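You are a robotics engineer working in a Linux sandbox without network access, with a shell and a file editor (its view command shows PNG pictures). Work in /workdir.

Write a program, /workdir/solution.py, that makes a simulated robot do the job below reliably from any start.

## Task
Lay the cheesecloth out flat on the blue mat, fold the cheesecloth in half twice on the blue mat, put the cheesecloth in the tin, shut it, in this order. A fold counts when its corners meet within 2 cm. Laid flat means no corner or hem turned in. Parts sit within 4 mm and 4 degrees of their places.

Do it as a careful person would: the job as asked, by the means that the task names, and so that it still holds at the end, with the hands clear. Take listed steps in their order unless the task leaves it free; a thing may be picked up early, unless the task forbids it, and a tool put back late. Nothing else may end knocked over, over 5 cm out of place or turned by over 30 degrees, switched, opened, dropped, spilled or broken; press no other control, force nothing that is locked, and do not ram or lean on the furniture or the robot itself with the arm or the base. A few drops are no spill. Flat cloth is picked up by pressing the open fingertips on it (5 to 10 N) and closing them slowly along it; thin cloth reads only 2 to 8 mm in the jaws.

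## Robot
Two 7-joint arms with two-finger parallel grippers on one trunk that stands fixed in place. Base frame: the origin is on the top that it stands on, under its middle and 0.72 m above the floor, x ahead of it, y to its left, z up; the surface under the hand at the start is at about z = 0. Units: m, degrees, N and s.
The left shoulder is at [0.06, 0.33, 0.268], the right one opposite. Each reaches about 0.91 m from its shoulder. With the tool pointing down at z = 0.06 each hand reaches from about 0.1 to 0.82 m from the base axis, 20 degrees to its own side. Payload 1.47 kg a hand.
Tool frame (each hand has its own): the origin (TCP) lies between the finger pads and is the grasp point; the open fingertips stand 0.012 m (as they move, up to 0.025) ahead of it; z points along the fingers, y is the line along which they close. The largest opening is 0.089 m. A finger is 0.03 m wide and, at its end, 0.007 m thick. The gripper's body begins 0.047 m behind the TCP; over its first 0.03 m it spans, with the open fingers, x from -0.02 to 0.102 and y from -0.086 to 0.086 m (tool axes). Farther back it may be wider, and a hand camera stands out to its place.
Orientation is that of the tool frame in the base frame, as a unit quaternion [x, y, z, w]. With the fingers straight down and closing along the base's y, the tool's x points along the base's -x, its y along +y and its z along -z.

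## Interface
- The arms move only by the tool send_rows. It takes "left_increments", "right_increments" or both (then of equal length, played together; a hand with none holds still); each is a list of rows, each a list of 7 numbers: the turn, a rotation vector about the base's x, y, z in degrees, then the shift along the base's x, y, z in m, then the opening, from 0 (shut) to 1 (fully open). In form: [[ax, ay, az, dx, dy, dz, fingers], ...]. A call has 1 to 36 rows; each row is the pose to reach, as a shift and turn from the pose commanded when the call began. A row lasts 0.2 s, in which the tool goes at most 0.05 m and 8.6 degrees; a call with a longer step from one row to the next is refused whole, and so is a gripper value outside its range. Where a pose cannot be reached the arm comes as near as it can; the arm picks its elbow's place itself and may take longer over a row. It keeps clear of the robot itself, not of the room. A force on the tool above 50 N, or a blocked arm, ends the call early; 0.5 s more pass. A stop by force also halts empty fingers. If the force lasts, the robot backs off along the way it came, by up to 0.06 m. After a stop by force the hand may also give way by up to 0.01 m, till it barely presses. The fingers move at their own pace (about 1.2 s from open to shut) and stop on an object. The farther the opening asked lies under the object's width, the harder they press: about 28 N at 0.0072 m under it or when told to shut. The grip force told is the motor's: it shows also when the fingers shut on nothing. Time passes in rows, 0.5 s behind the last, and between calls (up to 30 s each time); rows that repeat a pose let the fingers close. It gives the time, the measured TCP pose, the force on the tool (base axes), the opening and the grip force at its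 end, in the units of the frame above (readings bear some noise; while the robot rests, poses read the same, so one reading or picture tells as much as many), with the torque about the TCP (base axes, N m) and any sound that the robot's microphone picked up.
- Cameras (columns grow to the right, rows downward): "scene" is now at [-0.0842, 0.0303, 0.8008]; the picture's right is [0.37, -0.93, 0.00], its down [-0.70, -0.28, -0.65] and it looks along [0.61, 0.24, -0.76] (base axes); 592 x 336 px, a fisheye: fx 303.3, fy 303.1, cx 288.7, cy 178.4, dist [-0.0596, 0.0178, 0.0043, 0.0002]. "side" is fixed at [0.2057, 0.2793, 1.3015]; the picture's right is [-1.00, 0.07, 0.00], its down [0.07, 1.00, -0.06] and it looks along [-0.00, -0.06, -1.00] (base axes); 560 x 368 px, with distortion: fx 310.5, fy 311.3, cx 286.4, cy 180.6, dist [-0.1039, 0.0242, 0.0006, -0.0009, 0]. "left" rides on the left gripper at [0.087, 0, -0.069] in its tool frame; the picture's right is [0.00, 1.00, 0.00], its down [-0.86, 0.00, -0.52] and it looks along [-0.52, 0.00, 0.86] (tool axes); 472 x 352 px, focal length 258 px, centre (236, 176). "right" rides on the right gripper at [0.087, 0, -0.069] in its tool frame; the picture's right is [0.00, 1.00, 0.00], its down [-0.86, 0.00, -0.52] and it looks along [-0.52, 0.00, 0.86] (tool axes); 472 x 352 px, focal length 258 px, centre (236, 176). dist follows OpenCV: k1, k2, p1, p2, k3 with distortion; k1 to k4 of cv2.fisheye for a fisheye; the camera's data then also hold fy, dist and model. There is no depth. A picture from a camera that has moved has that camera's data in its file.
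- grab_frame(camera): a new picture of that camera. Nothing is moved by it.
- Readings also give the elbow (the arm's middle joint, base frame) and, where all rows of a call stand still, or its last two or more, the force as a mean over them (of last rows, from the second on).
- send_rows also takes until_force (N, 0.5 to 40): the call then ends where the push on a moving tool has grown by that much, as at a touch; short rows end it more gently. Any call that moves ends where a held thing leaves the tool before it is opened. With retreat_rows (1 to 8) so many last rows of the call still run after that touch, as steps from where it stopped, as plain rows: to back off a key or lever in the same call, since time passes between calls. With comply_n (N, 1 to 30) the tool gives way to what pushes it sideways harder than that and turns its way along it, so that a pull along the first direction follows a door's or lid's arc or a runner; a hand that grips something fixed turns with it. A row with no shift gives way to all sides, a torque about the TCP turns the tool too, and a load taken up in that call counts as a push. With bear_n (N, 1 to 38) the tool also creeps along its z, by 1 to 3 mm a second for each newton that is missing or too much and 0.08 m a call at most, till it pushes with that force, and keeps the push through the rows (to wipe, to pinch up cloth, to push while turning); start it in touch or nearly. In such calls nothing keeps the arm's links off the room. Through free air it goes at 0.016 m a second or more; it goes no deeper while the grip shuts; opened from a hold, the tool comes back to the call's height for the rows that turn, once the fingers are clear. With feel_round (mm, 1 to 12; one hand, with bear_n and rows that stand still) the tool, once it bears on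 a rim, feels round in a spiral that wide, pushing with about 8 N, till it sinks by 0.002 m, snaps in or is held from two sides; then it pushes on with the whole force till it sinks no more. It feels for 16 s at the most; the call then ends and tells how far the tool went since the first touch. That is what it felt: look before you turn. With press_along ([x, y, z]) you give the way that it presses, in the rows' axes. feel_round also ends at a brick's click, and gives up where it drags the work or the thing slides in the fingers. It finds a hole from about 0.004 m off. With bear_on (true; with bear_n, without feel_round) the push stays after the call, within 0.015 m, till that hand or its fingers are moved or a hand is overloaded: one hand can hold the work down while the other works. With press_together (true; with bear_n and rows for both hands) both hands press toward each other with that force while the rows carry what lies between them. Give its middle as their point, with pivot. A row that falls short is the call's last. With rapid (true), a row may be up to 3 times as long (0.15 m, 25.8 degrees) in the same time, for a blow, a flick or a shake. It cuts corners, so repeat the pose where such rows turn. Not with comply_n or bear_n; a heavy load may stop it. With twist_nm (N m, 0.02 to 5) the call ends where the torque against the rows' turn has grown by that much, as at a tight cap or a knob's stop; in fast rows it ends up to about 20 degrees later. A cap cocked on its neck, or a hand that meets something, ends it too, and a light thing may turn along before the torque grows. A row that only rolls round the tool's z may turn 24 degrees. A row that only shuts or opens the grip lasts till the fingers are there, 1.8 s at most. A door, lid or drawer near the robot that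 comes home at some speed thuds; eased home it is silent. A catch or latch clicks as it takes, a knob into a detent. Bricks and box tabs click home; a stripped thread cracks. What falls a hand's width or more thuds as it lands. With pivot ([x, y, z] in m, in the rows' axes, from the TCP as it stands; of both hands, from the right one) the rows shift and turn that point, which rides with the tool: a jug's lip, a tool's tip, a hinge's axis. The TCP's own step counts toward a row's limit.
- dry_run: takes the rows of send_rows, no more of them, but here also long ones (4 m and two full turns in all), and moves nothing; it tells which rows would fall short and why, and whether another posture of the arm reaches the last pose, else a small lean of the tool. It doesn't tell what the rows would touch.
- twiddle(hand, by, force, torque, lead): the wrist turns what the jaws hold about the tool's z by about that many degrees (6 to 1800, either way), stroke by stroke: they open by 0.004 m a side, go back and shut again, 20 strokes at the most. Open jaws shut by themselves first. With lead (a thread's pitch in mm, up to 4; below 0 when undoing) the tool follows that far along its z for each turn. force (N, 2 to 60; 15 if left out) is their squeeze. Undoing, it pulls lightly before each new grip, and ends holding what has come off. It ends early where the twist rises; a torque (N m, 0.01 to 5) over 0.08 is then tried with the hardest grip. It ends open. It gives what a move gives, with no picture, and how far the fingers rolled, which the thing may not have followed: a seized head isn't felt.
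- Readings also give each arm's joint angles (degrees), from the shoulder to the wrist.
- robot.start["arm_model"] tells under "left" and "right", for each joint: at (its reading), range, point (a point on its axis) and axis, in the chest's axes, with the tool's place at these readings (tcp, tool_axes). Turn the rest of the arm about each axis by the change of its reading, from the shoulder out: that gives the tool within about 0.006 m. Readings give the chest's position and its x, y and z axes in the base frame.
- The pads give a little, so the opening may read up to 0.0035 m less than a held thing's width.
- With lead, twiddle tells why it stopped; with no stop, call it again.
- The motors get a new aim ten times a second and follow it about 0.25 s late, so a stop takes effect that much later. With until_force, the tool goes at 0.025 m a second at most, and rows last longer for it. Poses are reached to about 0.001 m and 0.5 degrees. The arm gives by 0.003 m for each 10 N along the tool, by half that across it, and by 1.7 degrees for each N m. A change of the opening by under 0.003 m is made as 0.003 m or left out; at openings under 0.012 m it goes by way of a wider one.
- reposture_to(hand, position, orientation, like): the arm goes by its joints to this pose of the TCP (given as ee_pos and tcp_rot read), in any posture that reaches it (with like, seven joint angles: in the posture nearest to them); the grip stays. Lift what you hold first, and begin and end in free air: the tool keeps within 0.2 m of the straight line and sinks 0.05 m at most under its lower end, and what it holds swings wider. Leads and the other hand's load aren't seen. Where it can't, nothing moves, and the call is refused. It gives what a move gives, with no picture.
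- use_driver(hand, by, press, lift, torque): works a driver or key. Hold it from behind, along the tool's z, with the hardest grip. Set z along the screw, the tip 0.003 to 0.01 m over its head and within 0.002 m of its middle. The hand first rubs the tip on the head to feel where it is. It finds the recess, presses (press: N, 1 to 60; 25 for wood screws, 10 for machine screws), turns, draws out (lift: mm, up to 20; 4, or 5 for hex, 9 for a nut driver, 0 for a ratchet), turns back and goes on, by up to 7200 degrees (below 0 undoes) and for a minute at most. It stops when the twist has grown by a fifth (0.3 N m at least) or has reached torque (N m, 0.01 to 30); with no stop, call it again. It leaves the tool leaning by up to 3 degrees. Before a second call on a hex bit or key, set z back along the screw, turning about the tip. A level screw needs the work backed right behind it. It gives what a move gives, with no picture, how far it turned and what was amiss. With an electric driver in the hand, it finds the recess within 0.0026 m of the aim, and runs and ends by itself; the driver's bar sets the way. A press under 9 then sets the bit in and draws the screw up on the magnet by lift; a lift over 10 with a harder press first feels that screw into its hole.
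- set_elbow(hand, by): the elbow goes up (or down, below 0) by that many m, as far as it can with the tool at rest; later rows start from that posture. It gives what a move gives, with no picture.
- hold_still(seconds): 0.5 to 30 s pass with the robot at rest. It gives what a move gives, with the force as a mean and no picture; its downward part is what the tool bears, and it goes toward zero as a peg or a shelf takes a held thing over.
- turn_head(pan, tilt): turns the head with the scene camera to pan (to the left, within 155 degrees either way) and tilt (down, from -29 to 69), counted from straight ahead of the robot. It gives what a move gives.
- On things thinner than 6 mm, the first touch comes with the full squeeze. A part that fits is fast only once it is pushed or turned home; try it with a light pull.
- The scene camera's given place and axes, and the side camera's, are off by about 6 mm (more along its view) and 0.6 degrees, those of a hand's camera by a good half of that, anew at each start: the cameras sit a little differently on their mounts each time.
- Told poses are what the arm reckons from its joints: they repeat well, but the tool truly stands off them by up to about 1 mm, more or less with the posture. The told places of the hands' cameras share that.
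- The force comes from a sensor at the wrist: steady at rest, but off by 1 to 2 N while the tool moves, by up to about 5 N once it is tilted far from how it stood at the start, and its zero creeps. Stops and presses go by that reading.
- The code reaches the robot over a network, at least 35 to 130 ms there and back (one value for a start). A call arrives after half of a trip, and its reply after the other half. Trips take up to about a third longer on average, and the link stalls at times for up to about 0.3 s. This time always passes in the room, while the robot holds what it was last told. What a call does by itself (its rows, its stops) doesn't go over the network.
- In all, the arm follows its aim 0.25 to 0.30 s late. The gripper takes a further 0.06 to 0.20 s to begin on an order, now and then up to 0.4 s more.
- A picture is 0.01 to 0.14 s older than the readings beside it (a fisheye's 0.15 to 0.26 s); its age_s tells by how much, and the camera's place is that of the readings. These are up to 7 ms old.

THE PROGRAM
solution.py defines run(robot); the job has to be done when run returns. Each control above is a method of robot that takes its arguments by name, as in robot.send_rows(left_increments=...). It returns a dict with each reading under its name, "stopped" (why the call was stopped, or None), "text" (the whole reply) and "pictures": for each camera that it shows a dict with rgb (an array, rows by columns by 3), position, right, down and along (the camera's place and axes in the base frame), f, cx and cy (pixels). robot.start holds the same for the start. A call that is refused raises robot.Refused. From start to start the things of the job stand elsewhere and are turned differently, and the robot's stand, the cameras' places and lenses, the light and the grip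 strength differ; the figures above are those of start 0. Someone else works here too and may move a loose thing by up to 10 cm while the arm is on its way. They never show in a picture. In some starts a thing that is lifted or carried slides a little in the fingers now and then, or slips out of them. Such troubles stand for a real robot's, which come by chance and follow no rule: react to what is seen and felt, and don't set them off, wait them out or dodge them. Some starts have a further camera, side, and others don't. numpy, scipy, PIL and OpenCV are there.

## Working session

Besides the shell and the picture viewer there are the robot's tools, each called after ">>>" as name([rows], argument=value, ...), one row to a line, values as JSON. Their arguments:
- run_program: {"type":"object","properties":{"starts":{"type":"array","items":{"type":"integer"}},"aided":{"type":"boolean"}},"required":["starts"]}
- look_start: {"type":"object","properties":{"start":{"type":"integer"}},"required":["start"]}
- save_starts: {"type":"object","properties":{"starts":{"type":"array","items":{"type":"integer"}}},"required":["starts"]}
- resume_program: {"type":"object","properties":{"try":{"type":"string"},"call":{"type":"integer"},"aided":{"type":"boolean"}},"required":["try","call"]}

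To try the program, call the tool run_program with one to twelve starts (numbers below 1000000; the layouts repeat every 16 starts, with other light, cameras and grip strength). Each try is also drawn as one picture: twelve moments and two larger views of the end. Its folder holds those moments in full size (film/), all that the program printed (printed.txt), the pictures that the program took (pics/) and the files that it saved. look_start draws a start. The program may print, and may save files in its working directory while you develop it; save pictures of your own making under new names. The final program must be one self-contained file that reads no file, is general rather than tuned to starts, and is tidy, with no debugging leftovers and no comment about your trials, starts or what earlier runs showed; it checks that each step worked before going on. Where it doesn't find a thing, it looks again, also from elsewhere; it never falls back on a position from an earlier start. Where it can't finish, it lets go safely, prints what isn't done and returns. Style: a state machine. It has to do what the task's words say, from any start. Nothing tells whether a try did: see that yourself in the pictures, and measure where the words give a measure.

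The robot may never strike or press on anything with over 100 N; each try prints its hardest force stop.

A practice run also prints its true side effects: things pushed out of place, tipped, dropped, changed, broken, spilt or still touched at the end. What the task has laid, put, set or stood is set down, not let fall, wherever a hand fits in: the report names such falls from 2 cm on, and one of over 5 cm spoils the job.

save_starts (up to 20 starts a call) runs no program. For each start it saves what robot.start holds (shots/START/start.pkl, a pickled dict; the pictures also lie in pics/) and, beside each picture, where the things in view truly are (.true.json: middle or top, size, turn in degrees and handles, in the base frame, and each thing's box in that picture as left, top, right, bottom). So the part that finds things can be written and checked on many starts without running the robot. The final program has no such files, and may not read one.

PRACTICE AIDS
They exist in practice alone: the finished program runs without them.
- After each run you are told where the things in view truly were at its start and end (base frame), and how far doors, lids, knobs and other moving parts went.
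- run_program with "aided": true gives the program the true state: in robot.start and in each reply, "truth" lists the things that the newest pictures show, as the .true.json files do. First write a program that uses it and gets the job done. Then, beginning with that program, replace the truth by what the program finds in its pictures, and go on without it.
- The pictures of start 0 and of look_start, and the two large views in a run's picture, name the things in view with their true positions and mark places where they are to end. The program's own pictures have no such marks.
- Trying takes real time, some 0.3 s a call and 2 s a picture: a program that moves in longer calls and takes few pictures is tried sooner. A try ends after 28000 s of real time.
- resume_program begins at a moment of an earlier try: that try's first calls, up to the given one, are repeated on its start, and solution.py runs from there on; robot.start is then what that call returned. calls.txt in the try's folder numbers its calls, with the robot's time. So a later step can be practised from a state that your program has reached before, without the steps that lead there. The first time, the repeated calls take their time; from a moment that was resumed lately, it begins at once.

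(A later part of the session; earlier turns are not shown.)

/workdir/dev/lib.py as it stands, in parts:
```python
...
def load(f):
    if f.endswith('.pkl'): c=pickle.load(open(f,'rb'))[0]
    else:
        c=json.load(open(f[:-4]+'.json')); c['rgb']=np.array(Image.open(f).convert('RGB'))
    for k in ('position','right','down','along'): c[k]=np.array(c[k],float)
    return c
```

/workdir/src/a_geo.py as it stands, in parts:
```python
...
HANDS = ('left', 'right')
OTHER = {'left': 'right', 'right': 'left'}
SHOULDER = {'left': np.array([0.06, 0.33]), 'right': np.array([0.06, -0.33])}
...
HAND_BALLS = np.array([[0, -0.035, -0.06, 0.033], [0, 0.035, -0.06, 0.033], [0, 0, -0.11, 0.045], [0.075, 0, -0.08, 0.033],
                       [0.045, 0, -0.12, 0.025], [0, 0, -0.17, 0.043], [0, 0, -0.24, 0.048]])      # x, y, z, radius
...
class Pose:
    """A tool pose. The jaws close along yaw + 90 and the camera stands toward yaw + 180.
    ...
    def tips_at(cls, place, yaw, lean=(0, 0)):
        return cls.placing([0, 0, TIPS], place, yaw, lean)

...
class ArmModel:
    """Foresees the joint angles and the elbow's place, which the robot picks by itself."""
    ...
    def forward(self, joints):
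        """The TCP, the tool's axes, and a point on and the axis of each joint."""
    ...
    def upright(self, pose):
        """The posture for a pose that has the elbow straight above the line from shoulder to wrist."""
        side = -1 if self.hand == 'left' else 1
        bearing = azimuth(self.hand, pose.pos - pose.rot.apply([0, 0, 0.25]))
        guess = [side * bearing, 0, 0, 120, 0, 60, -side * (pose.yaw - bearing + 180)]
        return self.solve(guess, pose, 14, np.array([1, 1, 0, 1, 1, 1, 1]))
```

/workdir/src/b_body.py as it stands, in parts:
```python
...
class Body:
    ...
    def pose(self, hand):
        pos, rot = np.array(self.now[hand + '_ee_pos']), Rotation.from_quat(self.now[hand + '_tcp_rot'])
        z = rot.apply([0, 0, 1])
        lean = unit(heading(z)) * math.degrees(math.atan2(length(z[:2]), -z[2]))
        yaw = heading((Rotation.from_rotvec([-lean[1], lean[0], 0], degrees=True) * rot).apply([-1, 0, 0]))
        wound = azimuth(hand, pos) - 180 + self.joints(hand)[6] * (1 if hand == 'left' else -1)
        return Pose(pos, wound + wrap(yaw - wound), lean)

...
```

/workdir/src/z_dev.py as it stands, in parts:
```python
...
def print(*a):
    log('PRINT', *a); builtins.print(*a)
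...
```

View /workdir/runs/018_start113/film.png

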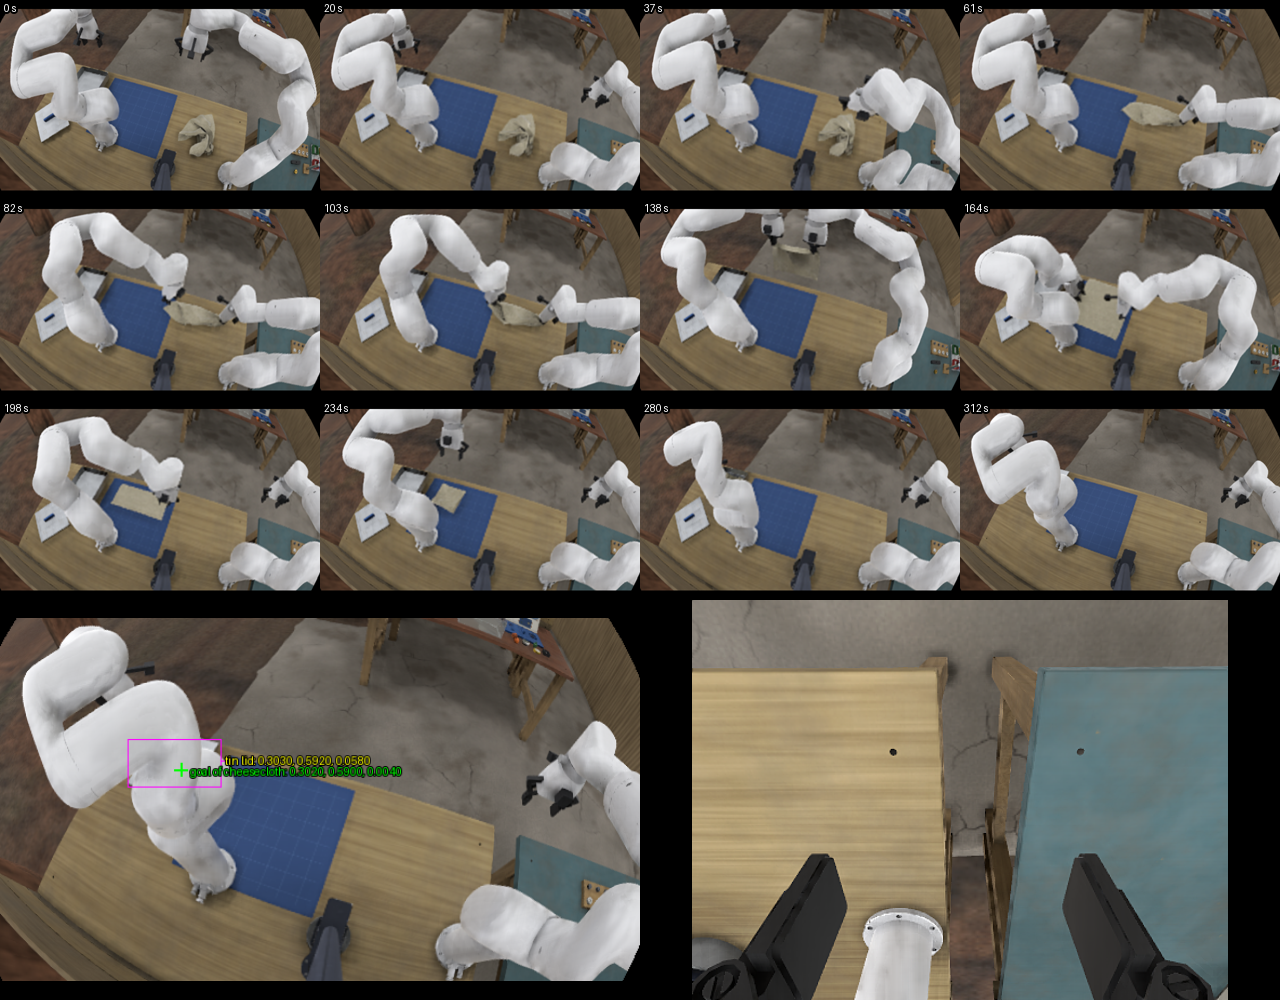

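```bash
cd /workdir; python3 dev/seq.py runs/018_*; cat runs/018_start113/log.txt | cut -c1-260 | head -120
```

```text
018_start101 
   H@23 p28 d T p28 s361 hv S p31 L@48 s214 [13:open 0.98] F1@59 p28/28 s281 [14:17,30] !the cloth does not lie as it! 
   H@79 p28 d T p36 s262 d T !stopped in row 1 (left hand)! 
   H@117 p39 d T p36 s294 d T p25 s353 hv S p36 L@155 s213 [23:open 0.96] sm [24:open 0.98] sm [25:open 0.99] !the cloth does not lie as it! 
   H@181 p28 d T p28 s361 hv S p36 L@210 s213 [30:open 0.98] sm [31:open 0.98] sm [32:open 0.98] !the cloth does not lie as it! !lay the cloth out flat, fold!
018_start102 
   H@23 p32 d T p28 s345 d T p28 s363 hv S p28 L@61 s212 [14:open 0.98] F1@71 p28/28 s283 [15:7,8] F2@89 sc38 [20:13] ST@103 !a layer was left lying! [24:20] ST@118 sc35 cs [30:168] !the packet does not lie fold! 
   H@146 p0 !the heap was missed! 
   H@154 p0 !the heap was missed! !lay the cloth out flat, fold!
018_start104 
   H@21 p29 d T p29 s376 hv S p40 L@46 s213 [12:open 0.98] F1@58 p29/29 s280 [13:3,5] F2@75 sc23 [18:18] ST@89 !a layer was left lying! [22:23] ST@104 sc36 cs [28:23] lid@124 shut
018_start105 
   H@21 p25 d T p32 s384 hv S p36 L@46 s213 [12:open 0.96] sm [13:open 0.99] F1@65 p29/32 s279 [14:5,9] F2@83 !a layer was left lying! [17:4,10] F2@95 sc25 [22:8] ST@109 sc47 cs [28:57] lid@129 shut
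018_start106 
   H@21 p27 d T p27 s362 hv S p39 L@46 s212 [12:open 0.98] F1@56 p33/33 s281 [13:3,6] F2@74 sc36 [18:29] !the cloth does not lie as it! 
   H@91 p24 d T p27 s263 d T p33 s367 hv S p36 L@132 s212 [23:open 0.98] F1@142 p27/27 s282 [24:9,10] F2@160 sc27 [29:36] ST@174 sc36 cs [35:131] lid@194 shut
018_start107 
   H@21 p15 d T p33 s341 d T p30 s353 hv S p30 L@59 s220 [13:open 0.69] !the cloth does not lie as it! 
   H@73 p30 d T p4 p4 p0 !the corner was missed! 
   H@113 p30 d T p37 s349 hv S p19 L@143 s222 [23:open 0.84] !the cloth does not lie as it! 
   H@155 p30 d T p30 s368 hv S p30 L@182 s222 [27:open 0.85] !the cloth does not lie as it! !lay the cloth out flat, fold!
018_start108 
   H@21 p29 d T p29 s349 hv S p40 L@46 s212 [12:open 0.99] F1@58 p29/29 s269 [13:7,11] F2@75 sc29 [18:136] !the cloth does not lie as it! 
   H@92 p19 d T p29 s245 d T p29 s352 hv S p29 L@132 s227 [23:open 0.95] sm !the right hand fell short of! [24:open 0.95] sm !the right hand fell short of! [25:open 0.95] !the cloth does not lie as it! !lay the cloth out flat, fold!
018_start109 
   H@21 p29 d T p29 s362 hv S p32 L@46 s213 [12:open 0.98] sm [13:open 1.0] F1@66 p29/29 s280 [14:3,5] F2@83 sc29 [19:16] ST@97 !a layer was left lying! [23:29] ST@112 sc40 cs [29:24] lid@131 shut
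018_start110 
   H@23 p27 d T p27 s358 hv S p33 L@48 s212 [13:open 0.98] F1@60 p27/27 s280 [14:6,8] F2@77 sc45 [19:101] ST@91 !a layer was left lying! [23:98] ST@105 sc48 cs [29:103] lid@124 !the handle was missed! cs [33:103] lid@139 shut !the lid is not in sight! cs [55:103] !the tin is not in sight! !shut the tin!
018_start111 
   H@21 p29 d T p29 s364 hv S p36 L@46 s213 [12:open 0.98] F1@58 p29/29 s270 [13:5,6] F2@75 sc32 [18:27] !the cloth does not lie as it! 
   H@92 p16 d T p32 s243 d T p36 s393 hv S p32 L@132 s240 !the hands do not hold the en! 
   H@141 p29 d T p32 s295 d T p29 s324 d T p32 s331 d T p29 s334 d T p32 s346 hv S p32 L@221 s198 [30:open 0.98] sm [32:open 0.99] sm [34:open 0.98] !the cloth does not lie as it! 
   H@254 p29 d T p23 s368 hv S p32 L@283 s213 [40:open 0.97] sm !the right hand fell short of! !fold it once, fold it again,!
018_start112 
   H@23 p29 d T p35 s366 hv S p32 L@48 s212 [13:open 0.98] sm [14:open 1.0] sm [15:open 1.0] F1@71 p29/26 s279 [16:7,24] F2@89 sc29 [21:126] !the cloth does not lie as it! 
   H@106 p32 d T !the hands would come too nea! !the hands would come too nea! !the hands would come too nea! !the hands would come too nea! !lay the cloth out flat, fold!
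018_start113 
   H@21 p29 d T p0 p4 p23 s350 hv S p32 L@60 s213 [14:open 0.99] F1@72 p23/29 s267 [15:2,9] F2@89 sc23 [20:134] ST@103 !a layer was left lying! [24:134] ST@118 !a layer was left lying! [28:131] ST@133 sc40 cs [34:139] lid@153 shut
0.0 == survey (stage 0; call 0)
     calib right (array([0.0359, 0.0504]), array([0.415, 0.449])) [ 2.8  0.5 -1.5] [ 0.18 -0.28  0.03] wood -0.348 edge None
     calib left (array([0.0355, 0.0502]), array([0.4155, 0.45  ])) [-2.6 -1.5 -0.9] [-0.1  -0.14  0.03] wood -0.362 edge 0.44971739938414185
31.7 == assess (stage 0; call 18)
37.2 pic 9 assess own [[0.127, -0.19, 0.001], [0.116, -0.099, 0.001], [0.158, -0.024, 0.002], [0.363, -0.167, 0.001]] open 0.37 top 0.059
     B([ 0.2249 -0.1055] yaw 6.5 0.2577 x 0.1987 top 0.0000) fill 0.634 sight 1.00 sides [0.193 0.124 0.225 0.128]
     C([ 0.3636 -0.1659] ang 88 out -19 run 85,97 sc 0.89)
     C([ 0.1588 -0.026 ] ang 96 out 163 run 45,33 sc 0.85)
     C([ 0.1017 -0.0877] ang 85 out 131 run 75,36 sc 0.37)
37.2 == take_heap (stage 0; call 21)
     pinch {'right': 0.0029}
53.2 == draw_out (stage 0; call 26)
61.3 == take_trailing_corner (stage 0; call 28)
65.2 pic 10 take_trailing_corner own [[0.339, -0.072, 0.001], [0.303, 0.099, 0.004], [0.377, -0.042, 0.001], [0.31, -0.242, 0.01]] open 0.36 top 0.038
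     B([ 0.3134 -0.0633] yaw 100.1 0.3429 x 0.1330 top 0.0000) fill 0.570 sight 0.75 sides [0.062 0.34  0.005 0.31 ]
     C([0.2865 0.1079] ang 90 out 111 run 146,75 sc 1.00)
     pinch {'left': 0.0}
80.2 pic 11 take_trailing_corner own [[0.339, -0.072, 0.001], [0.323, 0.089, 0.005], [0.378, -0.043, 0.001], [0.31, -0.242, 0.01]] open 0.36 top 0.037
     B([ 0.3095 -0.07  ] yaw 90.0 0.3420 x 0.1350 top 0.0000) fill 0.552 sight 0.74 sides [0.067 0.343 0.002 0.311]
     C([0.3013 0.1031] ang 89 out 107 run 146,75 sc 0.99)
     pinch {'left': 0.0004}
95.6 pic 12 take_trailing_corner own [[0.339, -0.072, 0.001], [0.338, 0.081, 0.005], [0.378, -0.043, 0.001], [0.31, -0.242, 0.011]] open 0.35 top 0.038
     B([ 0.3097 -0.071 ] yaw 88.7 0.3342 x 0.1353 top 0.0000) fill 0.542 sight 0.73 sides [0.065 0.335 0.002 0.3  ]
     C([0.3164 0.0982] ang 88 out 100 run 146,80 sc 0.98)
     C([0.3795 0.0524] ang 119 out 22 run 42,75 sc 0.08)
     pinch {'left': 0.0023}
     span 0.350
108.2 == halve (stage 0; call 50)
117.0 == take_side_corner (stage 0; call 54)
119.0 pic 13 take_side_corner own [[0.224, -0.037, 0.012], [0.384, 0.206, 0.004], [0.312, 0.032, 0.001], [0.411, -0.178, 0.001]] open 0.62 top 0.025
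     B([ 0.3795 -0.0298] yaw 142.7 0.2803 x 0.2032 top 0.0000) fill 0.704 sight 0.57 sides [0.163 0.202 0.245 0.205]
     C([ 0.2232 -0.0356] ang 95 out -166 run 243,218 sc 0.91)
     C([ 0.4178 -0.1858] ang 71 out -112 run 27,16 sc 0.15)
     pinch {'left': 0.0032}
131.5 == lay (stage 0; call 60)
     room 0.040
     span 0.213
147.9 == assess (stage 1; call 67)
155.0 pic 14 assess own [[0.146, 0.372, 0.009], [0.437, 0.358, 0.001], [0.417, 0.068, 0.01], [0.126, 0.082, 0.004]] open 0.99 top 0.011
     B([0.2818 0.2217] yaw 86.5 0.3006 x 0.2990 top 0.0000) fill 0.968 sight 1.00 sides [0.29  0.291 0.291 0.293]
155.0 == fold_once (stage 1; call 72)
     pinch {'left': 0.0023, 'right': 0.0029}
     span 0.267
188.4 == assess (stage 2; call 84)
195.7 pic 15 assess own [[0.374, 0.387, 0.004], [0.381, 0.382, 0.005], [0.379, 0.092, 0.01], [0.379, 0.09, 0.004]] open 0.52 top 0.017
     B([0.3032 0.238 ] yaw 90.4 0.3051 x 0.1605 top 0.0000) fill 0.958 sight 1.00 sides [0.155 0.303 0.152 0.293]
195.7 == fold_twice (stage 2; call 89)
198.0 pic 16 fold_twice own [[0.374, 0.387, 0.004], [0.381, 0.382, 0.005], [0.379, 0.092, 0.01], [0.379, 0.09, 0.004]] open 0.52 top 0.017
     B([0.3035 0.1995] yaw 90.0 0.2210 x 0.1590 top 0.0000) fill 0.778 sight 0.59 sides [0.173 0.219 0.153 0.142]
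203.8 pic 17 fold_twice own [[0.372, 0.382, 0.004], [0.379, 0.378, 0.005], [0.37, 0.153, 0.093], [0.335, 0.106, 0.019]] open 0.42 top 0.094
     B([0.3005 0.24  ] yaw 90.0 0.2760 x 0.1610 top 0.0000) fill 0.713 sight 0.61 sides [0.175 0.245 0.083 0.199]
     scoop 0.0023
206.7 pic 18 fold_twice own [[0.372, 0.382, 0.004], [0.379, 0.378, 0.005], [0.372, 0.319, 0.086], [0.306, 0.245, 0.021]] open 0.28 top 0.096
     B([0.2977 0.2992] yaw 179.6 0.1688 x 0.1686 top 0.0000) fill 0.861 sight 0.77 sides [0.159 0.154 0.163 0.159]
208.7 pic 19 land own [[0.374, 0.383, 0.004], [0.381, 0.378, 0.005], [0.37, 0.374, 0.037], [0.305, 0.269, 0.009]] open 0.26 top 0.043
212.0 == assess (stage 3; call 101)
213.6 pic 20 assess own [[0.374, 0.383, 0.004], [0.381, 0.379, 0.004], [0.377, 0.382, 0.013], [0.304, 0.27, 0.009]] open 0.26 top 0.033
     B([0.3012 0.3061] yaw 89.4 0.1609 x 0.1601 top 0.0000) fill 0.938 sight 1.00 sides [0.155 0.144 0.144 0.151]
213.6 == stow (stage 3; call 103)
216.1 pic 21 stow own [[0.374, 0.383, 0.004], [0.381, 0.379, 0.004], [0.377, 0.382, 0.013], [0.304, 0.27, 0.009]] open 0.26 top 0.033
     tin (B([0.302 0.59 ] yaw 0.0 0.2160 x 0.2160 top 0.0000), B([0.3024 0.59  ] yaw 0.1 0.2169 x 0.2169 top 0.0000))
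219.4 pic 22 stow own [[0.374, 0.383, 0.004], [0.381, 0.379, 0.004], [0.377, 0.382, 0.013], [0.304, 0.27, 0.009]] open 0.26 top 0.033
     B([0.3   0.301] yaw 90.0 0.1680 x 0.1620 top 0.0000) fill 0.873 sight 0.74 sides [0.16  0.142 0.15  0.145]
225.7 pic 23 stow own [[0.378, 0.374, 0.004], [0.343, 0.351, 0.039], [0.365, 0.325, 0.091], [0.301, 0.265, 0.009]] open 0.23 top 0.099
     B([0.295 0.3  ] yaw 90.0 0.1680 x 0.1660 top 0.0000) fill 0.767 sight 0.72 sides [0.162 0.123 0.149 0.158]
PRINT stow: a layer was left lying
231.4 == recover (stage 3; call 115)
232.7 == assess (stage 3; call 116)
234.4 pic 24 assess own [[0.376, 0.379, 0.004], [0.363, 0.366, 0.005], [0.379, 0.373, 0.021], [0.303, 0.267, 0.009]] open 0.26 top 0.026
     B([0.3013 0.3045] yaw 85.6 0.1598 x 0.1574 top 0.0000) fill 0.928 sight 1.00 sides [0.139 0.143 0.143 0.158]
234.4 == stow (stage 3; call 118)
237.0 pic 25 stow own [[0.376, 0.379, 0.004], [0.363, 0.366, 0.005], [0.379, 0.373, 0.021], [0.303, 0.267, 0.009]] open 0.26 top 0.026
     tin (B([0.302 0.59 ] yaw 0.0 0.2160 x 0.2160 top 0.0000), B([0.3024 0.5898] yaw 0.2 0.2168 x 0.2168 top 0.0000))
240.3 pic 26 stow own [[0.376, 0.379, 0.004], [0.363, 0.366, 0.005], [0.379, 0.373, 0.021], [0.303, 0.267, 0.009]] open 0.26 top 0.026
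     B([0.301  0.3007] yaw 86.1 0.1664 x 0.1594 top 0.0000) fill 0.864 sight 0.74 sides [0.138 0.143 0.151 0.149]
246.5 pic 27 stow own [[0.38, 0.363, 0.01], [0.353, 0.34, 0.052], [0.381, 0.314, 0.082], [0.302, 0.261, 0.009]] open 0.22 top 0.104
     B([0.2912 0.296 ] yaw 179.3 0.1720 x 0.1683 top 0.0000) fill 0.751 sight 0.71 sides [0.17  0.125 0.148 0.155]
PRINT stow: a layer was left lying
252.2 == recover (stage 3; call 130)
253.4 == assess (stage 3; call 131)
255.5 pic 28 assess own [[0.382, 0.368, 0.004], [0.37, 0.36, 0.005], [0.389, 0.361, 0.022], [0.304, 0.263, 0.009]] open 0.25 top 0.032
     B([0.303  0.3007] yaw 80.3 0.1605 x 0.1581 top 0.0000) fill 0.930 sight 1.00 sides [0.142 0.144 0.143 0.157]
255.5 == stow (stage 3; call 133)
258.7 pic 29 stow own [[0.382, 0.368, 0.004], [0.37, 0.36, 0.005], [0.389, 0.361, 0.022], [0.304, 0.263, 0.009]] open 0.25 top 0.032
     tin (B([0.3025 0.59  ] yaw 0.0 0.2170 x 0.2160 top 0.0000), B([0.3025 0.59  ] yaw 0.1 0.2170 x 0.2170 top 0.0000))
262.7 pic 30 stow own [[0.382, 0.368, 0.004], [0.37, 0.36, 0.005], [0.389, 0.361, 0.022], [0.304, 0.263, 0.009]] open 0.25 top 0.032
     B([0.3022 0.2967] yaw 81.6 0.1653 x 0.1590 top 0.0000) fill 0.876 sight 0.73 sides [0.15  0.142 0.152 0.14 ]
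269.3 pic 31 stow own [[0.362, 0.309, 0.081], [0.371, 0.317, 0.071], [0.38, 0.289, 0.088], [0.298, 0.257, 0.009]] open 0.17 top 0.101
     B([0.3012 0.2809] yaw 163.2 0.1573 x 0.1230 top 0.0000) fill 0.680 sight 0.81 sides [0.099 0.084 0.148 0.112]
     scoop 0.004
275.5 pic 32 stow own [[0.361, 0.528, 0.215], [0.37, 0.539, 0.206], [0.379, 0.514, 0.223], [0.288, 0.498, 0.121]] open 0.08 top 0.235
279.8 pic 33 land own [[0.355, 0.654, 0.029], [0.37, 0.649, 0.012], [0.376, 0.643, 0.039], [0.299, 0.543, 0.012]] open 0.23 top 0.044
282.8 == check_stowed (stage 3; call 149)
286.4 pic 34 check_stowed own [[0.365, 0.664, 0.005], [0.384, 0.655, 0.005], [0.38, 0.657, 0.013], [0.298, 0.546, 0.011]] open 0.26 top 0.034
     tin (B([0.3025 0.59  ] yaw 180.0 0.2170 x 0.2160 top 0.0000), B([0.3026 0.59  ] yaw 0.1 0.2168 x 0.2168 top 0.0000))
286.4 pic 35 check_stowed own [[0.365, 0.664, 0.005], [0.384, 0.655, 0.005], [0.38, 0.657, 0.013], [0.298, 0.546, 0.011]] open 0.26 top 0.034
     B([0.3078 0.585 ] yaw 88.1 0.1558 x 0.1486 top 0.0000) fill 0.920 sight 1.00 sides [0.135 0.138 0.14  0.148]
286.4 == take_lid (stage 4; call 153)
289.0 pic 36 take_lid lid [0.008, 0.719, 0.02] -37.0 0 tin [0.302, 0.59, 0.025] 90.0
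     lid (B([0.0077 0.7197] yaw 143.1 0.0822 x 0.0152 top 0.0000), B([0.0087 0.7185] yaw 143.1 0.2240 x 0.2240 top 0.0186))
290.7 pic 37 take_lid lid [0.008, 0.719, 0.02] -37.0 0 tin [0.302, 0.59, 0.025] 90.0
     lid (B([0.0078 0.7196] yaw 142.7 0.0818 x 0.0161 top 0.0000), B([0.009  0.7192] yaw 143.1 0.2240 x 0.2240 top 0.0184))
293.6 pic 38 take_lid lid [0.008, 0.719, 0.02] -37.0 0 tin [0.302, 0.59, 0.025] 90.0
300.1 == shut (stage 4; call 163)
300.1 pic 39 lidheld lid [0.008, 0.72, 0.02] -37.0 0 tin [0.302, 0.59, 0.025] 90.0
     lid touch [0.3023 0.5905 0.0567] (np.float64(-0.00019994995966749612), np.float64(0.0))
307.3 pic 40 lidon lid [0.302, 0.592, 0.058] -90.0 0 tin [0.302, 0.59, 0.025] 90.0
     lid let go [0.3023 0.5905 0.0567]
309.9 == check_shut (stage 4; call 169)
312.0 pic 41 check_shut lid [0.303, 0.592, 0.058] -90.0 0 tin [0.302, 0.59, 0.025] 90.0
     lid (B([0.303  0.5935] yaw 90.0 0.0810 x 0.0160 top 0.0000), B([0.3036 0.5921] yaw 90.0 0.2240 x 0.2240 top 0.0555))
PRINT The cloth lies folded in the shut tin.
PRINT ['check_shut'] 846
```

```bash
cd /workdir/dev; cat mont.py; cat lib.py | head -40; cat kin.py | head -40; head -50 ../src/x2.py
```

```text
import sys, glob, pickle
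from PIL import Image, ImageDraw
def mont(files, out, cols=3, scale=1.0):
    ims=[]
    for f in files:
        if f.endswith('.pkl'): im=Image.fromarray(pickle.load(open(f,'rb'))[0]['rgb'])
        else: im=Image.open(f).convert('RGB')
        if scale!=1: im=im.resize((int(im.width*scale),int(im.height*scale)),Image.LANCZOS)
        ImageDraw.Draw(im).text((3,3),'/'.join(f.split('/')[-3:]).replace('runs/','').replace('pics/',''),fill=(255,0,0)); ims.append(im)
    w=max(i.width for i in ims); h=max(i.height for i in ims)
    cols=min(cols,len(ims))
    W=Image.new('RGB',(w*cols,h*((len(ims)+cols-1)//cols)))
    for i,im in enumerate(ims): W.paste(im,((i%cols)*w,(i//cols)*h))
    W.save(out)
if __name__=='__main__':
    mont(sys.argv[4:], sys.argv[1], int(sys.argv[2]), float(sys.argv[3]))
import sys,types,pickle,glob,json,numpy as np,cv2
from PIL import Image
mod=types.ModuleType('sol'); sys.modules['sol']=mod
exec(''.join(open(f'/workdir/src/{f}.py').read() for f in ('a_geo','b_body','c_see','d_job')),mod.__dict__)
globals().update({k:v for k,v in mod.__dict__.items() if not k.startswith('__')})
np.set_printoptions(precision=4,suppress=True,linewidth=200)
def things(n): 
    T={}
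    for f in glob.glob(f'/workdir/shots/{n%16}/pics/*.true.json'):
        for t in json.load(open(f))['things']: T.setdefault(t['name'],{}).update(t)
    return T
def load(f):
    if f.endswith('.pkl'): c=pickle.load(open(f,'rb'))[0]
    else:
        c=json.load(open(f[:-4]+'.json')); c['rgb']=np.array(Image.open(f).convert('RGB'))
    for k in ('position','right','down','along'): c[k]=np.array(c[k],float)
    return c

class ArmModel:
    """Joint-space follower of tool paths, to foresee where the elbow and wrist go."""
    def __init__(s, model, chest):
        s.q0 = np.radians(model['at']); s.range = np.radians(model['range'])
        s.points = np.array(model['point']) + chest; s.axes = np.array(model['axis'])
        s.axes /= np.linalg.norm(s.axes, axis=1)[:, None]
        s.tcp = np.array(model['tcp']) + chest; s.tool = np.array(model['tool_axes']).T
    def forward(s, q):
        R = np.eye(3); t = np.zeros(3); pts = []; axs = []
        for p, a, d in zip(s.points, s.axes, q - s.q0):
            pts.append(R @ p + t); axs.append(R @ a)
            K = np.array([[0, -a[2], a[1]], [a[2], 0, -a[0]], [-a[1], a[0], 0]])
            Q = np.eye(3) + math.sin(d) * K + (1 - math.cos(d)) * K @ K
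            t = t + R @ (p - Q @ p); R = R @ Q
        return R @ s.tcp + t, R @ s.tool, np.array(pts), np.array(axs)
    def solve(s, q, pose, steps=4):
        goal = pose.rot.as_matrix()
        for _ in range(steps):
            p, R, pts, axs = s.forward(q)
            err = np.r_[pose.pos - p, 0.3 * cv2.Rodrigues(goal @ R.T)[0].ravel()]
            J = np.vstack([np.cross(axs, p - pts).T, 0.3 * axs.T])
            q = q + J.T @ np.linalg.solve(J @ J.T + 1e-5 * np.eye(6), err)
        return q
    def follow(s, joints, path):
        q = np.radians(joints); out = []
        for pose in path:
            q = s.solve(q, pose); out.append((np.degrees(q), s.forward(q)[2]))
        return out
    def upright(s, q, pose):
        """Slide along the arm's free motion till the third joint is near zero."""
        for _ in range(60):
            p, R, pts, axs = s.forward(q)
            J = np.vstack([np.cross(axs, p - pts).T, 0.3 * axs.T])
            n = np.linalg.svd(J)[2][-1]
            if abs(q[2]) < 0.02 or abs(n[2]) < 0.05: break
            q = s.solve(q - n * np.clip(q[2] / n[2], -0.15, 0.15), pose, 2)
        return q
    def canonical(s, joints, path):
        q = np.radians(joints)

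def park(job, hand):
    b = job.body
    b.go(hand, Pose.tips_at([0.38, 0.55, 0.2], -150) if hand == 'left' else Pose.tips_at([0.40, -0.22, 0.2], -200))

def finish(job, end, y, span, yaws, way):
    b = job.body; r = job.release
    job.dev('held', 'left'); job.dev('held', 'right')
    if r == 'air':
        job.let_go(HANDS, 0.7)
    else:
        dx, dy = (0.0, 0.0) if r == 'iron' else ((0.0, 0.015) if job.hem else (0.015, 0.0))
        job.carry(job.both(end + dx, y, MAT_TOP + (0.004 if r == 'iron' else 0.012), span - dy, yaws, way), speed=0.05)
        if r == 'iron':
            s = PINCH * JAW / 2
            job.rub(HANDS, 0.0, PINCH, 3, {'left': np.array([0, s]), 'right': np.array([0, -s])} if job.hem else dict.fromkeys(HANDS, np.array([-s, 0])))
            job.withdraw(HANDS)
        else:
            job.let_go(HANDS, 0.7)
    job.dev('freed', 'left'); job.dev('freed', 'right')
Job.finish = finish

def inspect(job):
    park(job, 'left')
    c = job.cloth = job.see_cloth('right', job.cloth_at, 0.42, [-225, -180, -135])
    return 'fold1' if truth(job.body, 'cheesecloth')['lies_open'] > 0.8 else None

def square(job):
    o = own(job.body)[:, :2]; o = o[np.argsort(-o[:, 0])[:2]]; FL, FR = o[np.argsort(-o[:, 1])]
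    w = direction(FL - FR); u = np.array([w[1], -w[0]])
    return (FL + FR) / 2 - u * 0.15, u, w

def fold1(job):
    b = job.body
    c, u, w = square(job)
    job.pinch({h: (c + s * w * (0.15 - PINCH_IN), u, -90, 0) for h, s in zip(HANDS, (1, -1))})
    yaws = [job.yaw_for(h, heading(u) * 0 + 0) - heading(u) for h in HANDS]; way = unit(0)
    y = job.mat_low[1] + 0.165
    span = 0.27
    job.carry(job.both(c[0], y, 0.16, span, yaws, way), speed=0.12)
    span = job.stretch(0.05)[0] - 0.008
    job.dev('hang1', 'left'); job.dev('hang1', 'scene')
    x = max(job.mat_high[0] - 0.03, 0.42)
    job.carry(job.both(x, y, 0.15, span, yaws, way), wait=2)
    job.carry(job.both(x - 0.05, y, 0.10, span, yaws, way), job.both(x - 0.15, y, 0.035, span, yaws, way), job.both(x - 0.18, y, 0.015, span, yaws, way), speed=0.1)
    job.dev('land1', 'left')
    job.let_go(HANDS)
    park(job, 'right')
    job.cloth_at = np.array([x - 0.125, y])
    job.cloth = job.see_cloth('left', job.cloth_at, 0.36, [-180, -135, -90])
```

```bash
cd /workdir/dev; sed -n 50,110p ../src/x2.py; sed -n 1,60p ../src/x3.py; python3 mont.py /tmp/m1.png 3 1.0 ../runs/018_start113/p014*.pkl ../runs/018_start113/p015*.pkl ../runs/018_start113/p020*.pkl ../runs/018_start105/p022*.pkl ../runs/018_start105/p021*.pkl ../runs/018_start105/p028*.pkl
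```

```text
    job.cloth = job.see_cloth('left', job.cloth_at, 0.36, [-180, -135, -90])
    return 'tests'

def tests(job):
    b = job.body; c = job.cloth
    NL, FL, NR, FR = (c.corner_toward(unit(a)).tip for a in (135, 45, -135, -45))
    w = direction(NL + FL - NR - FR); u = np.array([w[1], -w[0]]); mid = (NL + FL + NR + FR) / 4
    last = 'left'
    for dx, dy, force, opening, lean, tilt, anchor in job.tests:
      try:
        h = 'left' if dy > 0 else 'right'
        if h != last: park(job, last)
        last = h
        p = mid + u * dx + w * dy
        pose = Pose.tips_at([*p, MAT_TOP + 0.006 + 0.015 * math.sin(math.radians(abs(lean)))], heading(u) - 180, u * lean - w * tilt)
        b.go(h, pose.moved(0.05 * UP), opening); b.move({h: pose}, speed=0.12)
        shift = -w * anchor * opening * JAW / 2
        job.rub([h], opening, 0.0, force, {h: shift})
        down = b.pose(h)
        b.move({h: down.moved(0.05 * UP)})
        log('TEST', dx, dy, force, opening, lean, tilt, anchor, 'gap', b.gap(h), 'z', down.tips[2])
        print(dx, dy, force, opening, lean, tilt, anchor, 'gap', b.gap(h))
        job.dev('test', h)
        b.move({h: down.moved(0.003 * UP)}, speed=0.1)
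        job.rub([h], 0.0, opening, min(force, 7), {h: -shift})
        b.move({h: b.pose(h).moved(0.06 * UP)})
        job.dev('undone', h)
      except Setback as e: print(e)
    if start_no() == 1:
        park(job, 'right'); b.go('left', Pose.tips_at([0.33, 0.33, 0.12], -180))
        here = b.pose('left')
        for yaw in (-180, -90):
          for x in (0.18, 0.16, 0.14):
            for lean in (0, 15, 30, 45):
                p = Pose.tips_at([x, 0.32, 0.02], yaw, (-lean, 0))
                r = b.call('dry_run', left_increments=[[*(p.rot * here.rot.inv()).as_rotvec(degrees=True).tolist(), *(p.pos - here.pos).tolist(), 0.5]])
                post = b.model['left'].upright(p)
                log('DRY', yaw, x, lean, post[0].round(0), post[1], r['text'][:300].replace('\n', ' '))
    return None

def run(robot):
    job = Job(robot); b = job.body
    job.hem, job.release, job.tests = {
        0: (1, 'iron', [(0, 0.15 - 0.015, 7, 0.45, 0, 4, 1), (0, -0.08, 10, 0.45, 0, 0, 0), (0, 0, 20, 0.45, 0, 0, 0)]),
        2: (1, 'back', [(0, 0.15 - 0.015, 7, 0.45, 0, 8, 1), (0, -0.08, 10, 0.45, 15, 0, 0), (0, 0, 30, 0.45, 0, 0, 0)]),
        3: (1, 'air', [(0, 0.15 - 0.008, 7, 0.3, 0, 6, 1), (0, -0.08, 3, 0.45, 0, 0, 0), (-0.06, 0, 7, 0.45, 0, 0, 0)]),
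        4: (0, 'iron', [(0, 0.15 - 0.02, 7, 0.6, 0, 3, 1), (0, -0.08, 20, 0.45, 20, 0, 0), (0, 0, 7, 0.9, 0, 0, 0)]),
        13: (0, 'back', [(0, 0.15 - 0.015, 15, 0.45, 0, 4, 1), (0.065, -0.08, 7, 0.45, -10, 0, 0), (0, 0, 10, 0.7, 0, 0, 0)]),
        1: (1, 'iron', [(0, 0.15 - 0.015, 7, 0.45, 0, 4, 0), (0, -0.08, 15, 0.45, 0, 0, 0), (0, 0, 15, 0.7, 10, 0, 0)])}[start_no()]
    mat = np.array(truth(b, 'blue mat')['top'][:2])
    job.mat_low, job.mat_high = mat - [0.19, 0.2], mat + [0.19, 0.2]; job.edge_x = mat[0] + 0.22; b.elbow_limit = mat[0] - 0.39
    job.cloth_at = np.array(truth(b, 'cheesecloth')['centre'][:2])
    b.call('turn_head', pan=15, tilt=55)
    state = 'draw_out'
    try:
        while state:
            STATE[0] = state
            state = globals()[state](job) if state in globals() else getattr(job, state)()
    except Exception:
        log(traceback.format_exc()); print(traceback.format_exc()[-300:])
    print(STATE, round(time.time() - T0))

def park(job, hand):
    b = job.body
    b.go(hand, Pose.tips_at([0.38, 0.55, 0.2], -150) if hand == 'left' else Pose.tips_at([0.40, -0.22, 0.2], -200))

def scoop(job, hand, edge, inward, take, clear, thick, force=7):
    b = job.body
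    width = take + clear
    tilt = math.degrees(math.asin(thick / (width + 0.007)))
    place = edge + inward * (take - width / 2)
    yaw = min((wrist_yaw(hand, place, heading(inward) + t) for t in (90, -90)), key=lambda y: abs(y + 180))
    pose = Pose.tips_at([*place, MAT_TOP + thick + 0.003], yaw, inward * tilt)
    b.go(hand, pose.moved(0.05 * UP), width / JAW)
    b.move({hand: pose}, speed=0.1)
    job.dev('poised', hand)
    n = max(4, round(width / 0.004))
    shares = [0, 0, *np.linspace(0, 1, n + 1)[1:], 1, 1]
    b.call('send_rows', bear_n=force, **{hand + '_increments': [[0, 0, 0, *(inward * width / 2 * s).tolist(), 0, width / JAW * (1 - s)] for s in shares]})
    b.grip[hand] = 0.0
    b.move({hand: b.pose(hand).moved(0.03 * UP)})
    print('scoop', take, clear, thick, 'gap', b.gap(hand))
    job.dev('scooped', hand)
    return yaw

def ends(job):
    o = own(job.body)[:, :2]; o = o[np.argsort(o[:, 1])]
    return o[:2].mean(0), o[2:].mean(0)

def fold2(job):
    b = job.body
    c = job.see_cloth('left', np.array(truth(b, 'cheesecloth')['centre'][:2]), 0.36, [-180])
    R, L = ends(job); w = direction(L - R); u = np.array([w[1], -w[0]])
    o = own(b)[:, :2]; size = length(L - R)
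    R = R + w * ((o - R) @ w).min()
    take, pitch, top = job.par[:3]
    yaw = scoop(job, 'left', R - u * 0.073, w, take, 0.005, 0.0034)
    S = b.pose('left').tips[:2]; reach = size - 2 * take
    P = lambda t, z, p: Pose.tips_at([*(S + w * reach * t), z], yaw, -w * p)
    job.carry({'left': P(0.2, top * 0.75, 0)}, {'left': P(0.5, top, pitch / 3)}, speed=0.1, wait=1)
    job.dev('mid', 'left')
    o2 = own(b)[:, :2]; L2 = o2[np.argsort(((o - L) ** 2).sum(1))[:2]].mean(0)
    E = L2 - u * 0.073 - w * take
    Q = lambda d, z, p: body_pose(b, [*(E - w * d), z], yaw, -w * p)
    job.carry({'left': Q(0.05, top * 0.7, pitch * 0.7)}, {'left': Q(0.012, 0.04, pitch)}, {'left': Q(0.0, 0.018, pitch)}, speed=0.08, wait=1)
    job.dev('land', 'left')
    job.let_go(['left'], 0.45)
    job.w, job.u = w, u
    job.cloth = job.see_cloth('left', E - w * 0.05, 0.28, [-180])
    o = own(b); print('corners', (o - o.mean(0))[:, :2].round(3).tolist())
    return 'stow'

def body_pose(b, place, yaw, lean):
    for k in range(0, 40, 5):
        p = Pose.tips_at(place, yaw, lean - k * unit(azimuth('left', place)))
        if b.sound(b.model['left'].upright(p), 0.3): return p
    raise Setback('no pose')

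def stow(job):
    b = job.body; c = job.cloth; w, u = job.w, job.u
    rel = c.edge - c.middle; band = np.abs(rel @ u) < 0.02
```

View /tmp/m1.png

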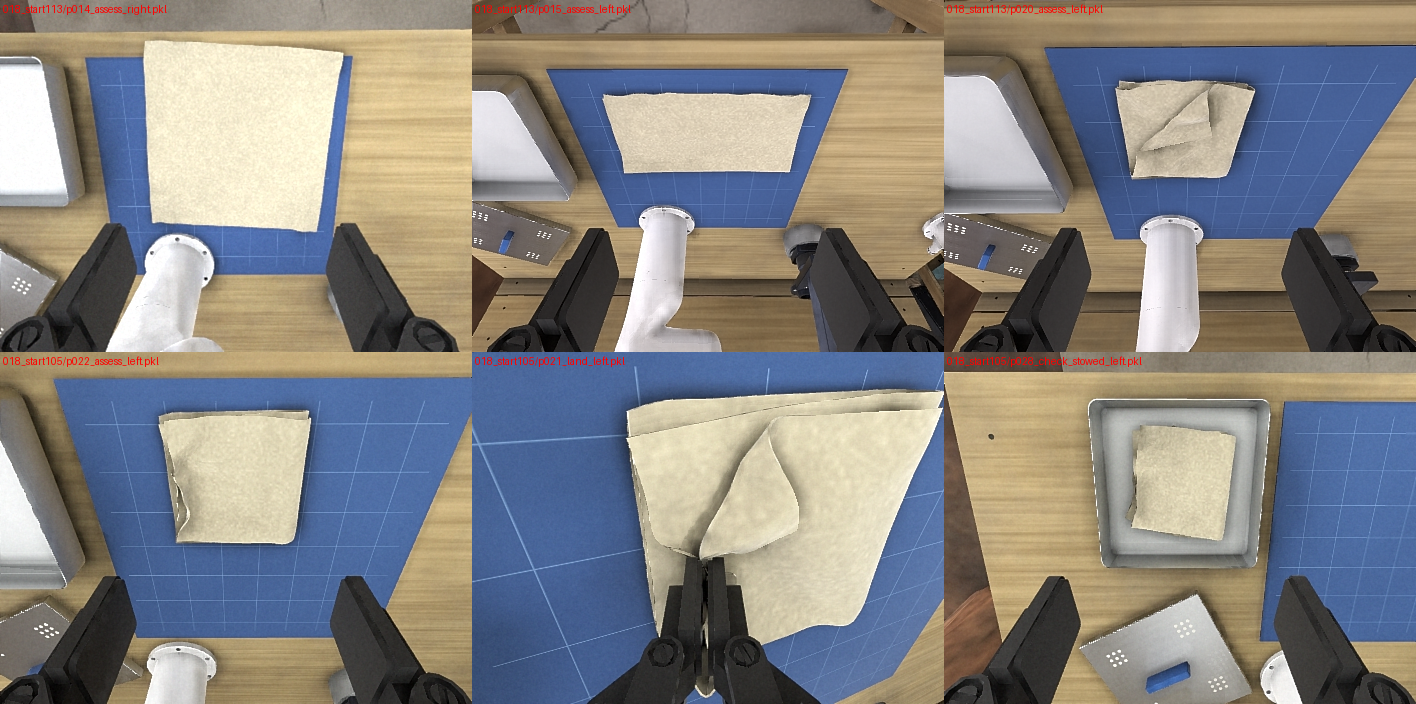

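```bash
cd /workdir/dev; cat > t12.py <<'E'
from lib import *
st=pickle.load(open('/workdir/shots/1/start.pkl','rb'))
M={h:ArmModel(h,st['arm_model'][h],np.array(st['chest position'])) for h in HANDS}
print(np.array(st['arm_model']['left']['range']).round(0).tolist())
def balls(h,pose,post):
    pts=M[h].forward(np.radians(post[0]))[2]
    sh,el,wr=pts[1],pts[3],pts[5]
    base=np.array([*SHOULDER[h],0])
    B=[[*(a+(b-a)*t),r] for a,b,r in ((base,sh,0.05),(sh,el,0.052),(el,wr,0.047)) for t in np.linspace(0,1,9)]
    H=np.c_[pose.pos+pose.rot.apply(HAND_BALLS[:,:3]),HAND_BALLS[:,3]]
    return np.array(B),H
def room(A,B): return (np.linalg.norm(A[:,None,:3]-B[:,:3],axis=2)-A[:,3:]-B[:,3]).min()
def ev(tag,P):
    post={h:M[h].upright(P[h]) for h in HANDS}; b={h:balls(h,P[h],post[h]) for h in HANDS}
    print(f"{tag:10s} hands {room(b['left'][1],b['right'][1]):.3f} Larm-Rhand {room(b['left'][0],b['right'][1]):.3f} Rarm-Lhand {room(b['right'][0],b['left'][1]):.3f} arms {room(b['left'][0],b['right'][0]):.3f}",*[f"| {h[0]} J4 {post[h][0][3]:.0f} J6 {post[h][0][5]:.0f} J7 {post[h][0][6]:.0f} el {post[h][1].round(2)} e{post[h][2]*1e3:.0f}" for h in HANDS])
if __name__=='__main__':
  for near in ('left','right'):
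    for xf,yl in ((0.405,0.05),(0.45,0.05)):
      print('near hand',near,'far edge',xf,'mat low',yl)
      far=OTHER[near]
      def P(y,z,pitch,out=4):
        return {far:Pose.tips_at([xf-0.02,y,z],-180,(-out,pitch)),near:Pose.tips_at([xf-0.135,y,z],-360 if near=='left' else 0,(out,pitch))}
      ev('scoop',P(yl+0.04,0.005,3.5)); ev('drag',P(yl-0.02,0.13,0)); ev('land .22',P(yl+0.17,0.02,-20)); ev('land .28',P(yl+0.23,0.02,-10)); ev('land .34',P(yl+0.29,0.02,0));ev('land .34',P(yl+0.29,0.02,15))
E
python3 t12.py
```

```text
[[-175.0, 175.0], [-116.0, 118.0], [-175.0, 175.0], [-3.0, 181.0], [-175.0, 175.0], [-95.0, 178.0], [-175.0, 175.0]]
near hand left far edge 0.405 mat low 0.05
scoop      hands 0.044 Larm-Rhand 0.104 Rarm-Lhand 0.016 arms 0.085 | l J4 159 J6 24 J7 -117 el [0.09 0.3  0.56] e0 | r J4 114 J6 38 J7 44 el [ 0.18 -0.19  0.5 ] e0
drag       hands 0.044 Larm-Rhand 0.107 Rarm-Lhand 0.017 arms 0.088 | l J4 147 J6 47 J7 -120 el [0.04 0.36 0.56] e0 | r J4 117 J6 56 J7 45 el [ 0.13 -0.26  0.55] e0
land .22   hands 0.043 Larm-Rhand 0.129 Rarm-Lhand 0.040 arms 0.088 | l J4 182 J6 23 J7 -203 el [-0.03  0.36  0.55] e0 | r J4 19 J6 101 J7 62 el [ 0.2  -0.07  0.22] e23
land .28   hands 0.044 Larm-Rhand 0.132 Rarm-Lhand 0.043 arms 0.103 | l J4 184 J6 27 J7 -190 el [-0.06  0.35  0.54] e0 | r J4 18 J6 93 J7 62 el [ 0.19 -0.08  0.35] e32
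land .34   hands 0.044 Larm-Rhand 0.133 Rarm-Lhand 0.045 arms 0.107 | l J4 184 J6 28 J7 -183 el [-0.07  0.32  0.53] e0 | r J4 18 J6 83 J7 62 el [ 0.19 -0.07  0.34] e42
land .34   hands 0.044 Larm-Rhand 0.125 Rarm-Lhand 0.028 arms 0.105 | l J4 182 J6 32 J7 -146 el [-0.05  0.35  0.54] e0 | r J4 59 J6 50 J7 53 el [ 0.2  -0.08  0.37] e0
near hand left far edge 0.45 mat low 0.05
scoop      hands 0.044 Larm-Rhand 0.109 Rarm-Lhand 0.013 arms 0.084 | l J4 154 J6 24 J7 -123 el [0.11 0.28 0.56] e0 | r J4 107 J6 41 J7 41 el [ 0.2  -0.18  0.49] e0
drag       hands 0.044 Larm-Rhand 0.111 Rarm-Lhand 0.011 arms 0.086 | l J4 142 J6 46 J7 -126 el [0.06 0.33 0.57] e0 | r J4 109 J6 58 J7 41 el [ 0.15 -0.24  0.54] e0
land .22   hands 0.043 Larm-Rhand 0.126 Rarm-Lhand 0.038 arms 0.072 | l J4 172 J6 23 J7 -211 el [0.03 0.34 0.56] e0 | r J4 19 J6 101 J7 59 el [ 0.21 -0.09  0.35] e45
land .28   hands 0.044 Larm-Rhand 0.131 Rarm-Lhand 0.042 arms 0.091 | l J4 175 J6 22 J7 -195 el [0.01 0.34 0.56] e0 | r J4 18 J6 93 J7 59 el [ 0.21 -0.08  0.35] e53
land .34   hands 0.044 Larm-Rhand 0.133 Rarm-Lhand 0.046 arms 0.102 | l J4 176 J6 22 J7 -183 el [0.   0.33 0.56] e0 | r J4 18 J6 84 J7 60 el [ 0.2  -0.08  0.34] e62
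land .34   hands 0.044 Larm-Rhand 0.123 Rarm-Lhand 0.026 arms 0.103 | l J4 173 J6 28 J7 -144 el [0.01 0.33 0.56] e0 | r J4 42 J6 59 J7 52 el [ 0.22 -0.08  0.32] e0
near hand right far edge 0.405 mat low 0.05
scoop      hands 0.044 Larm-Rhand 0.009 Rarm-Lhand 0.099 arms 0.074 | l J4 137 J6 35 J7 37 el [0.15 0.26 0.54] e0 | r J4 134 J6 24 J7 -112 el [ 0.12 -0.21  0.53] e0
drag       hands 0.044 Larm-Rhand 0.008 Rarm-Lhand 0.102 arms 0.079 | l J4 126 J6 54 J7 39 el [0.11 0.29 0.56] e0 | r J4 137 J6 47 J7 -115 el [ 0.07 -0.31  0.56] e0
land .22   hands 0.043 Larm-Rhand -0.014 Rarm-Lhand 0.090 arms -0.004 | l J4 153 J6 34 J7 -24 el [0.11 0.32 0.56] e0 | r J4 68 J6 78 J7 -103 el [ 0.14 -0.08  0.41] e0
land .28   hands 0.044 Larm-Rhand -0.025 Rarm-Lhand 0.091 arms 0.001 | l J4 154 J6 32 J7 -13 el [0.1  0.33 0.56] e0 | r J4 63 J6 71 J7 -104 el [ 0.14 -0.07  0.39] e0
land .34   hands 0.044 Larm-Rhand -0.029 Rarm-Lhand 0.091 arms 0.012 | l J4 155 J6 32 J7 -2 el [0.1  0.33 0.56] e0 | r J4 57 J6 63 J7 -104 el [ 0.14 -0.06  0.37] e0
land .34   hands 0.044 Larm-Rhand -0.011 Rarm-Lhand 0.095 arms 0.054 | l J4 153 J6 36 J7 27 el [0.11 0.33 0.56] e0 | r J4 85 J6 33 J7 -109 el [ 0.14 -0.09  0.43] e0
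near hand right far edge 0.45 mat low 0.05
scoop      hands 0.044 Larm-Rhand 0.003 Rarm-Lhand 0.104 arms 0.073 | l J4 129 J6 38 J7 34 el [0.18 0.25 0.53] e0 | r J4 129 J6 26 J7 -118 el [ 0.14 -0.2   0.52] e0
drag       hands 0.044 Larm-Rhand 0.001 Rarm-Lhand 0.107 arms 0.075 | l J4 119 J6 56 J7 36 el [0.14 0.27 0.55] e0 | r J4 132 J6 47 J7 -121 el [ 0.08 -0.29  0.56] e0
land .22   hands 0.043 Larm-Rhand -0.016 Rarm-Lhand 0.094 arms -0.004 | l J4 144 J6 36 J7 -23 el [0.15 0.32 0.55] e0 | r J4 61 J6 80 J7 -107 el [ 0.16 -0.07  0.39] e0
land .28   hands 0.044 Larm-Rhand -0.026 Rarm-Lhand 0.095 arms 0.002 | l J4 145 J6 34 J7 -12 el [0.14 0.33 0.55] e0 | r J4 55 J6 74 J7 -107 el [ 0.16 -0.07  0.37] e0
land .34   hands 0.044 Larm-Rhand -0.030 Rarm-Lhand 0.095 arms 0.013 | l J4 146 J6 34 J7 -1 el [0.14 0.33 0.56] e0 | r J4 47 J6 67 J7 -108 el [ 0.16 -0.06  0.34] e0
land .34   hands 0.044 Larm-Rhand -0.013 Rarm-Lhand 0.100 arms 0.053 | l J4 144 J6 38 J7 25 el [0.14 0.32 0.55] e0 | r J4 80 J6 35 J7 -113 el [ 0.15 -0.09  0.42] e0
```

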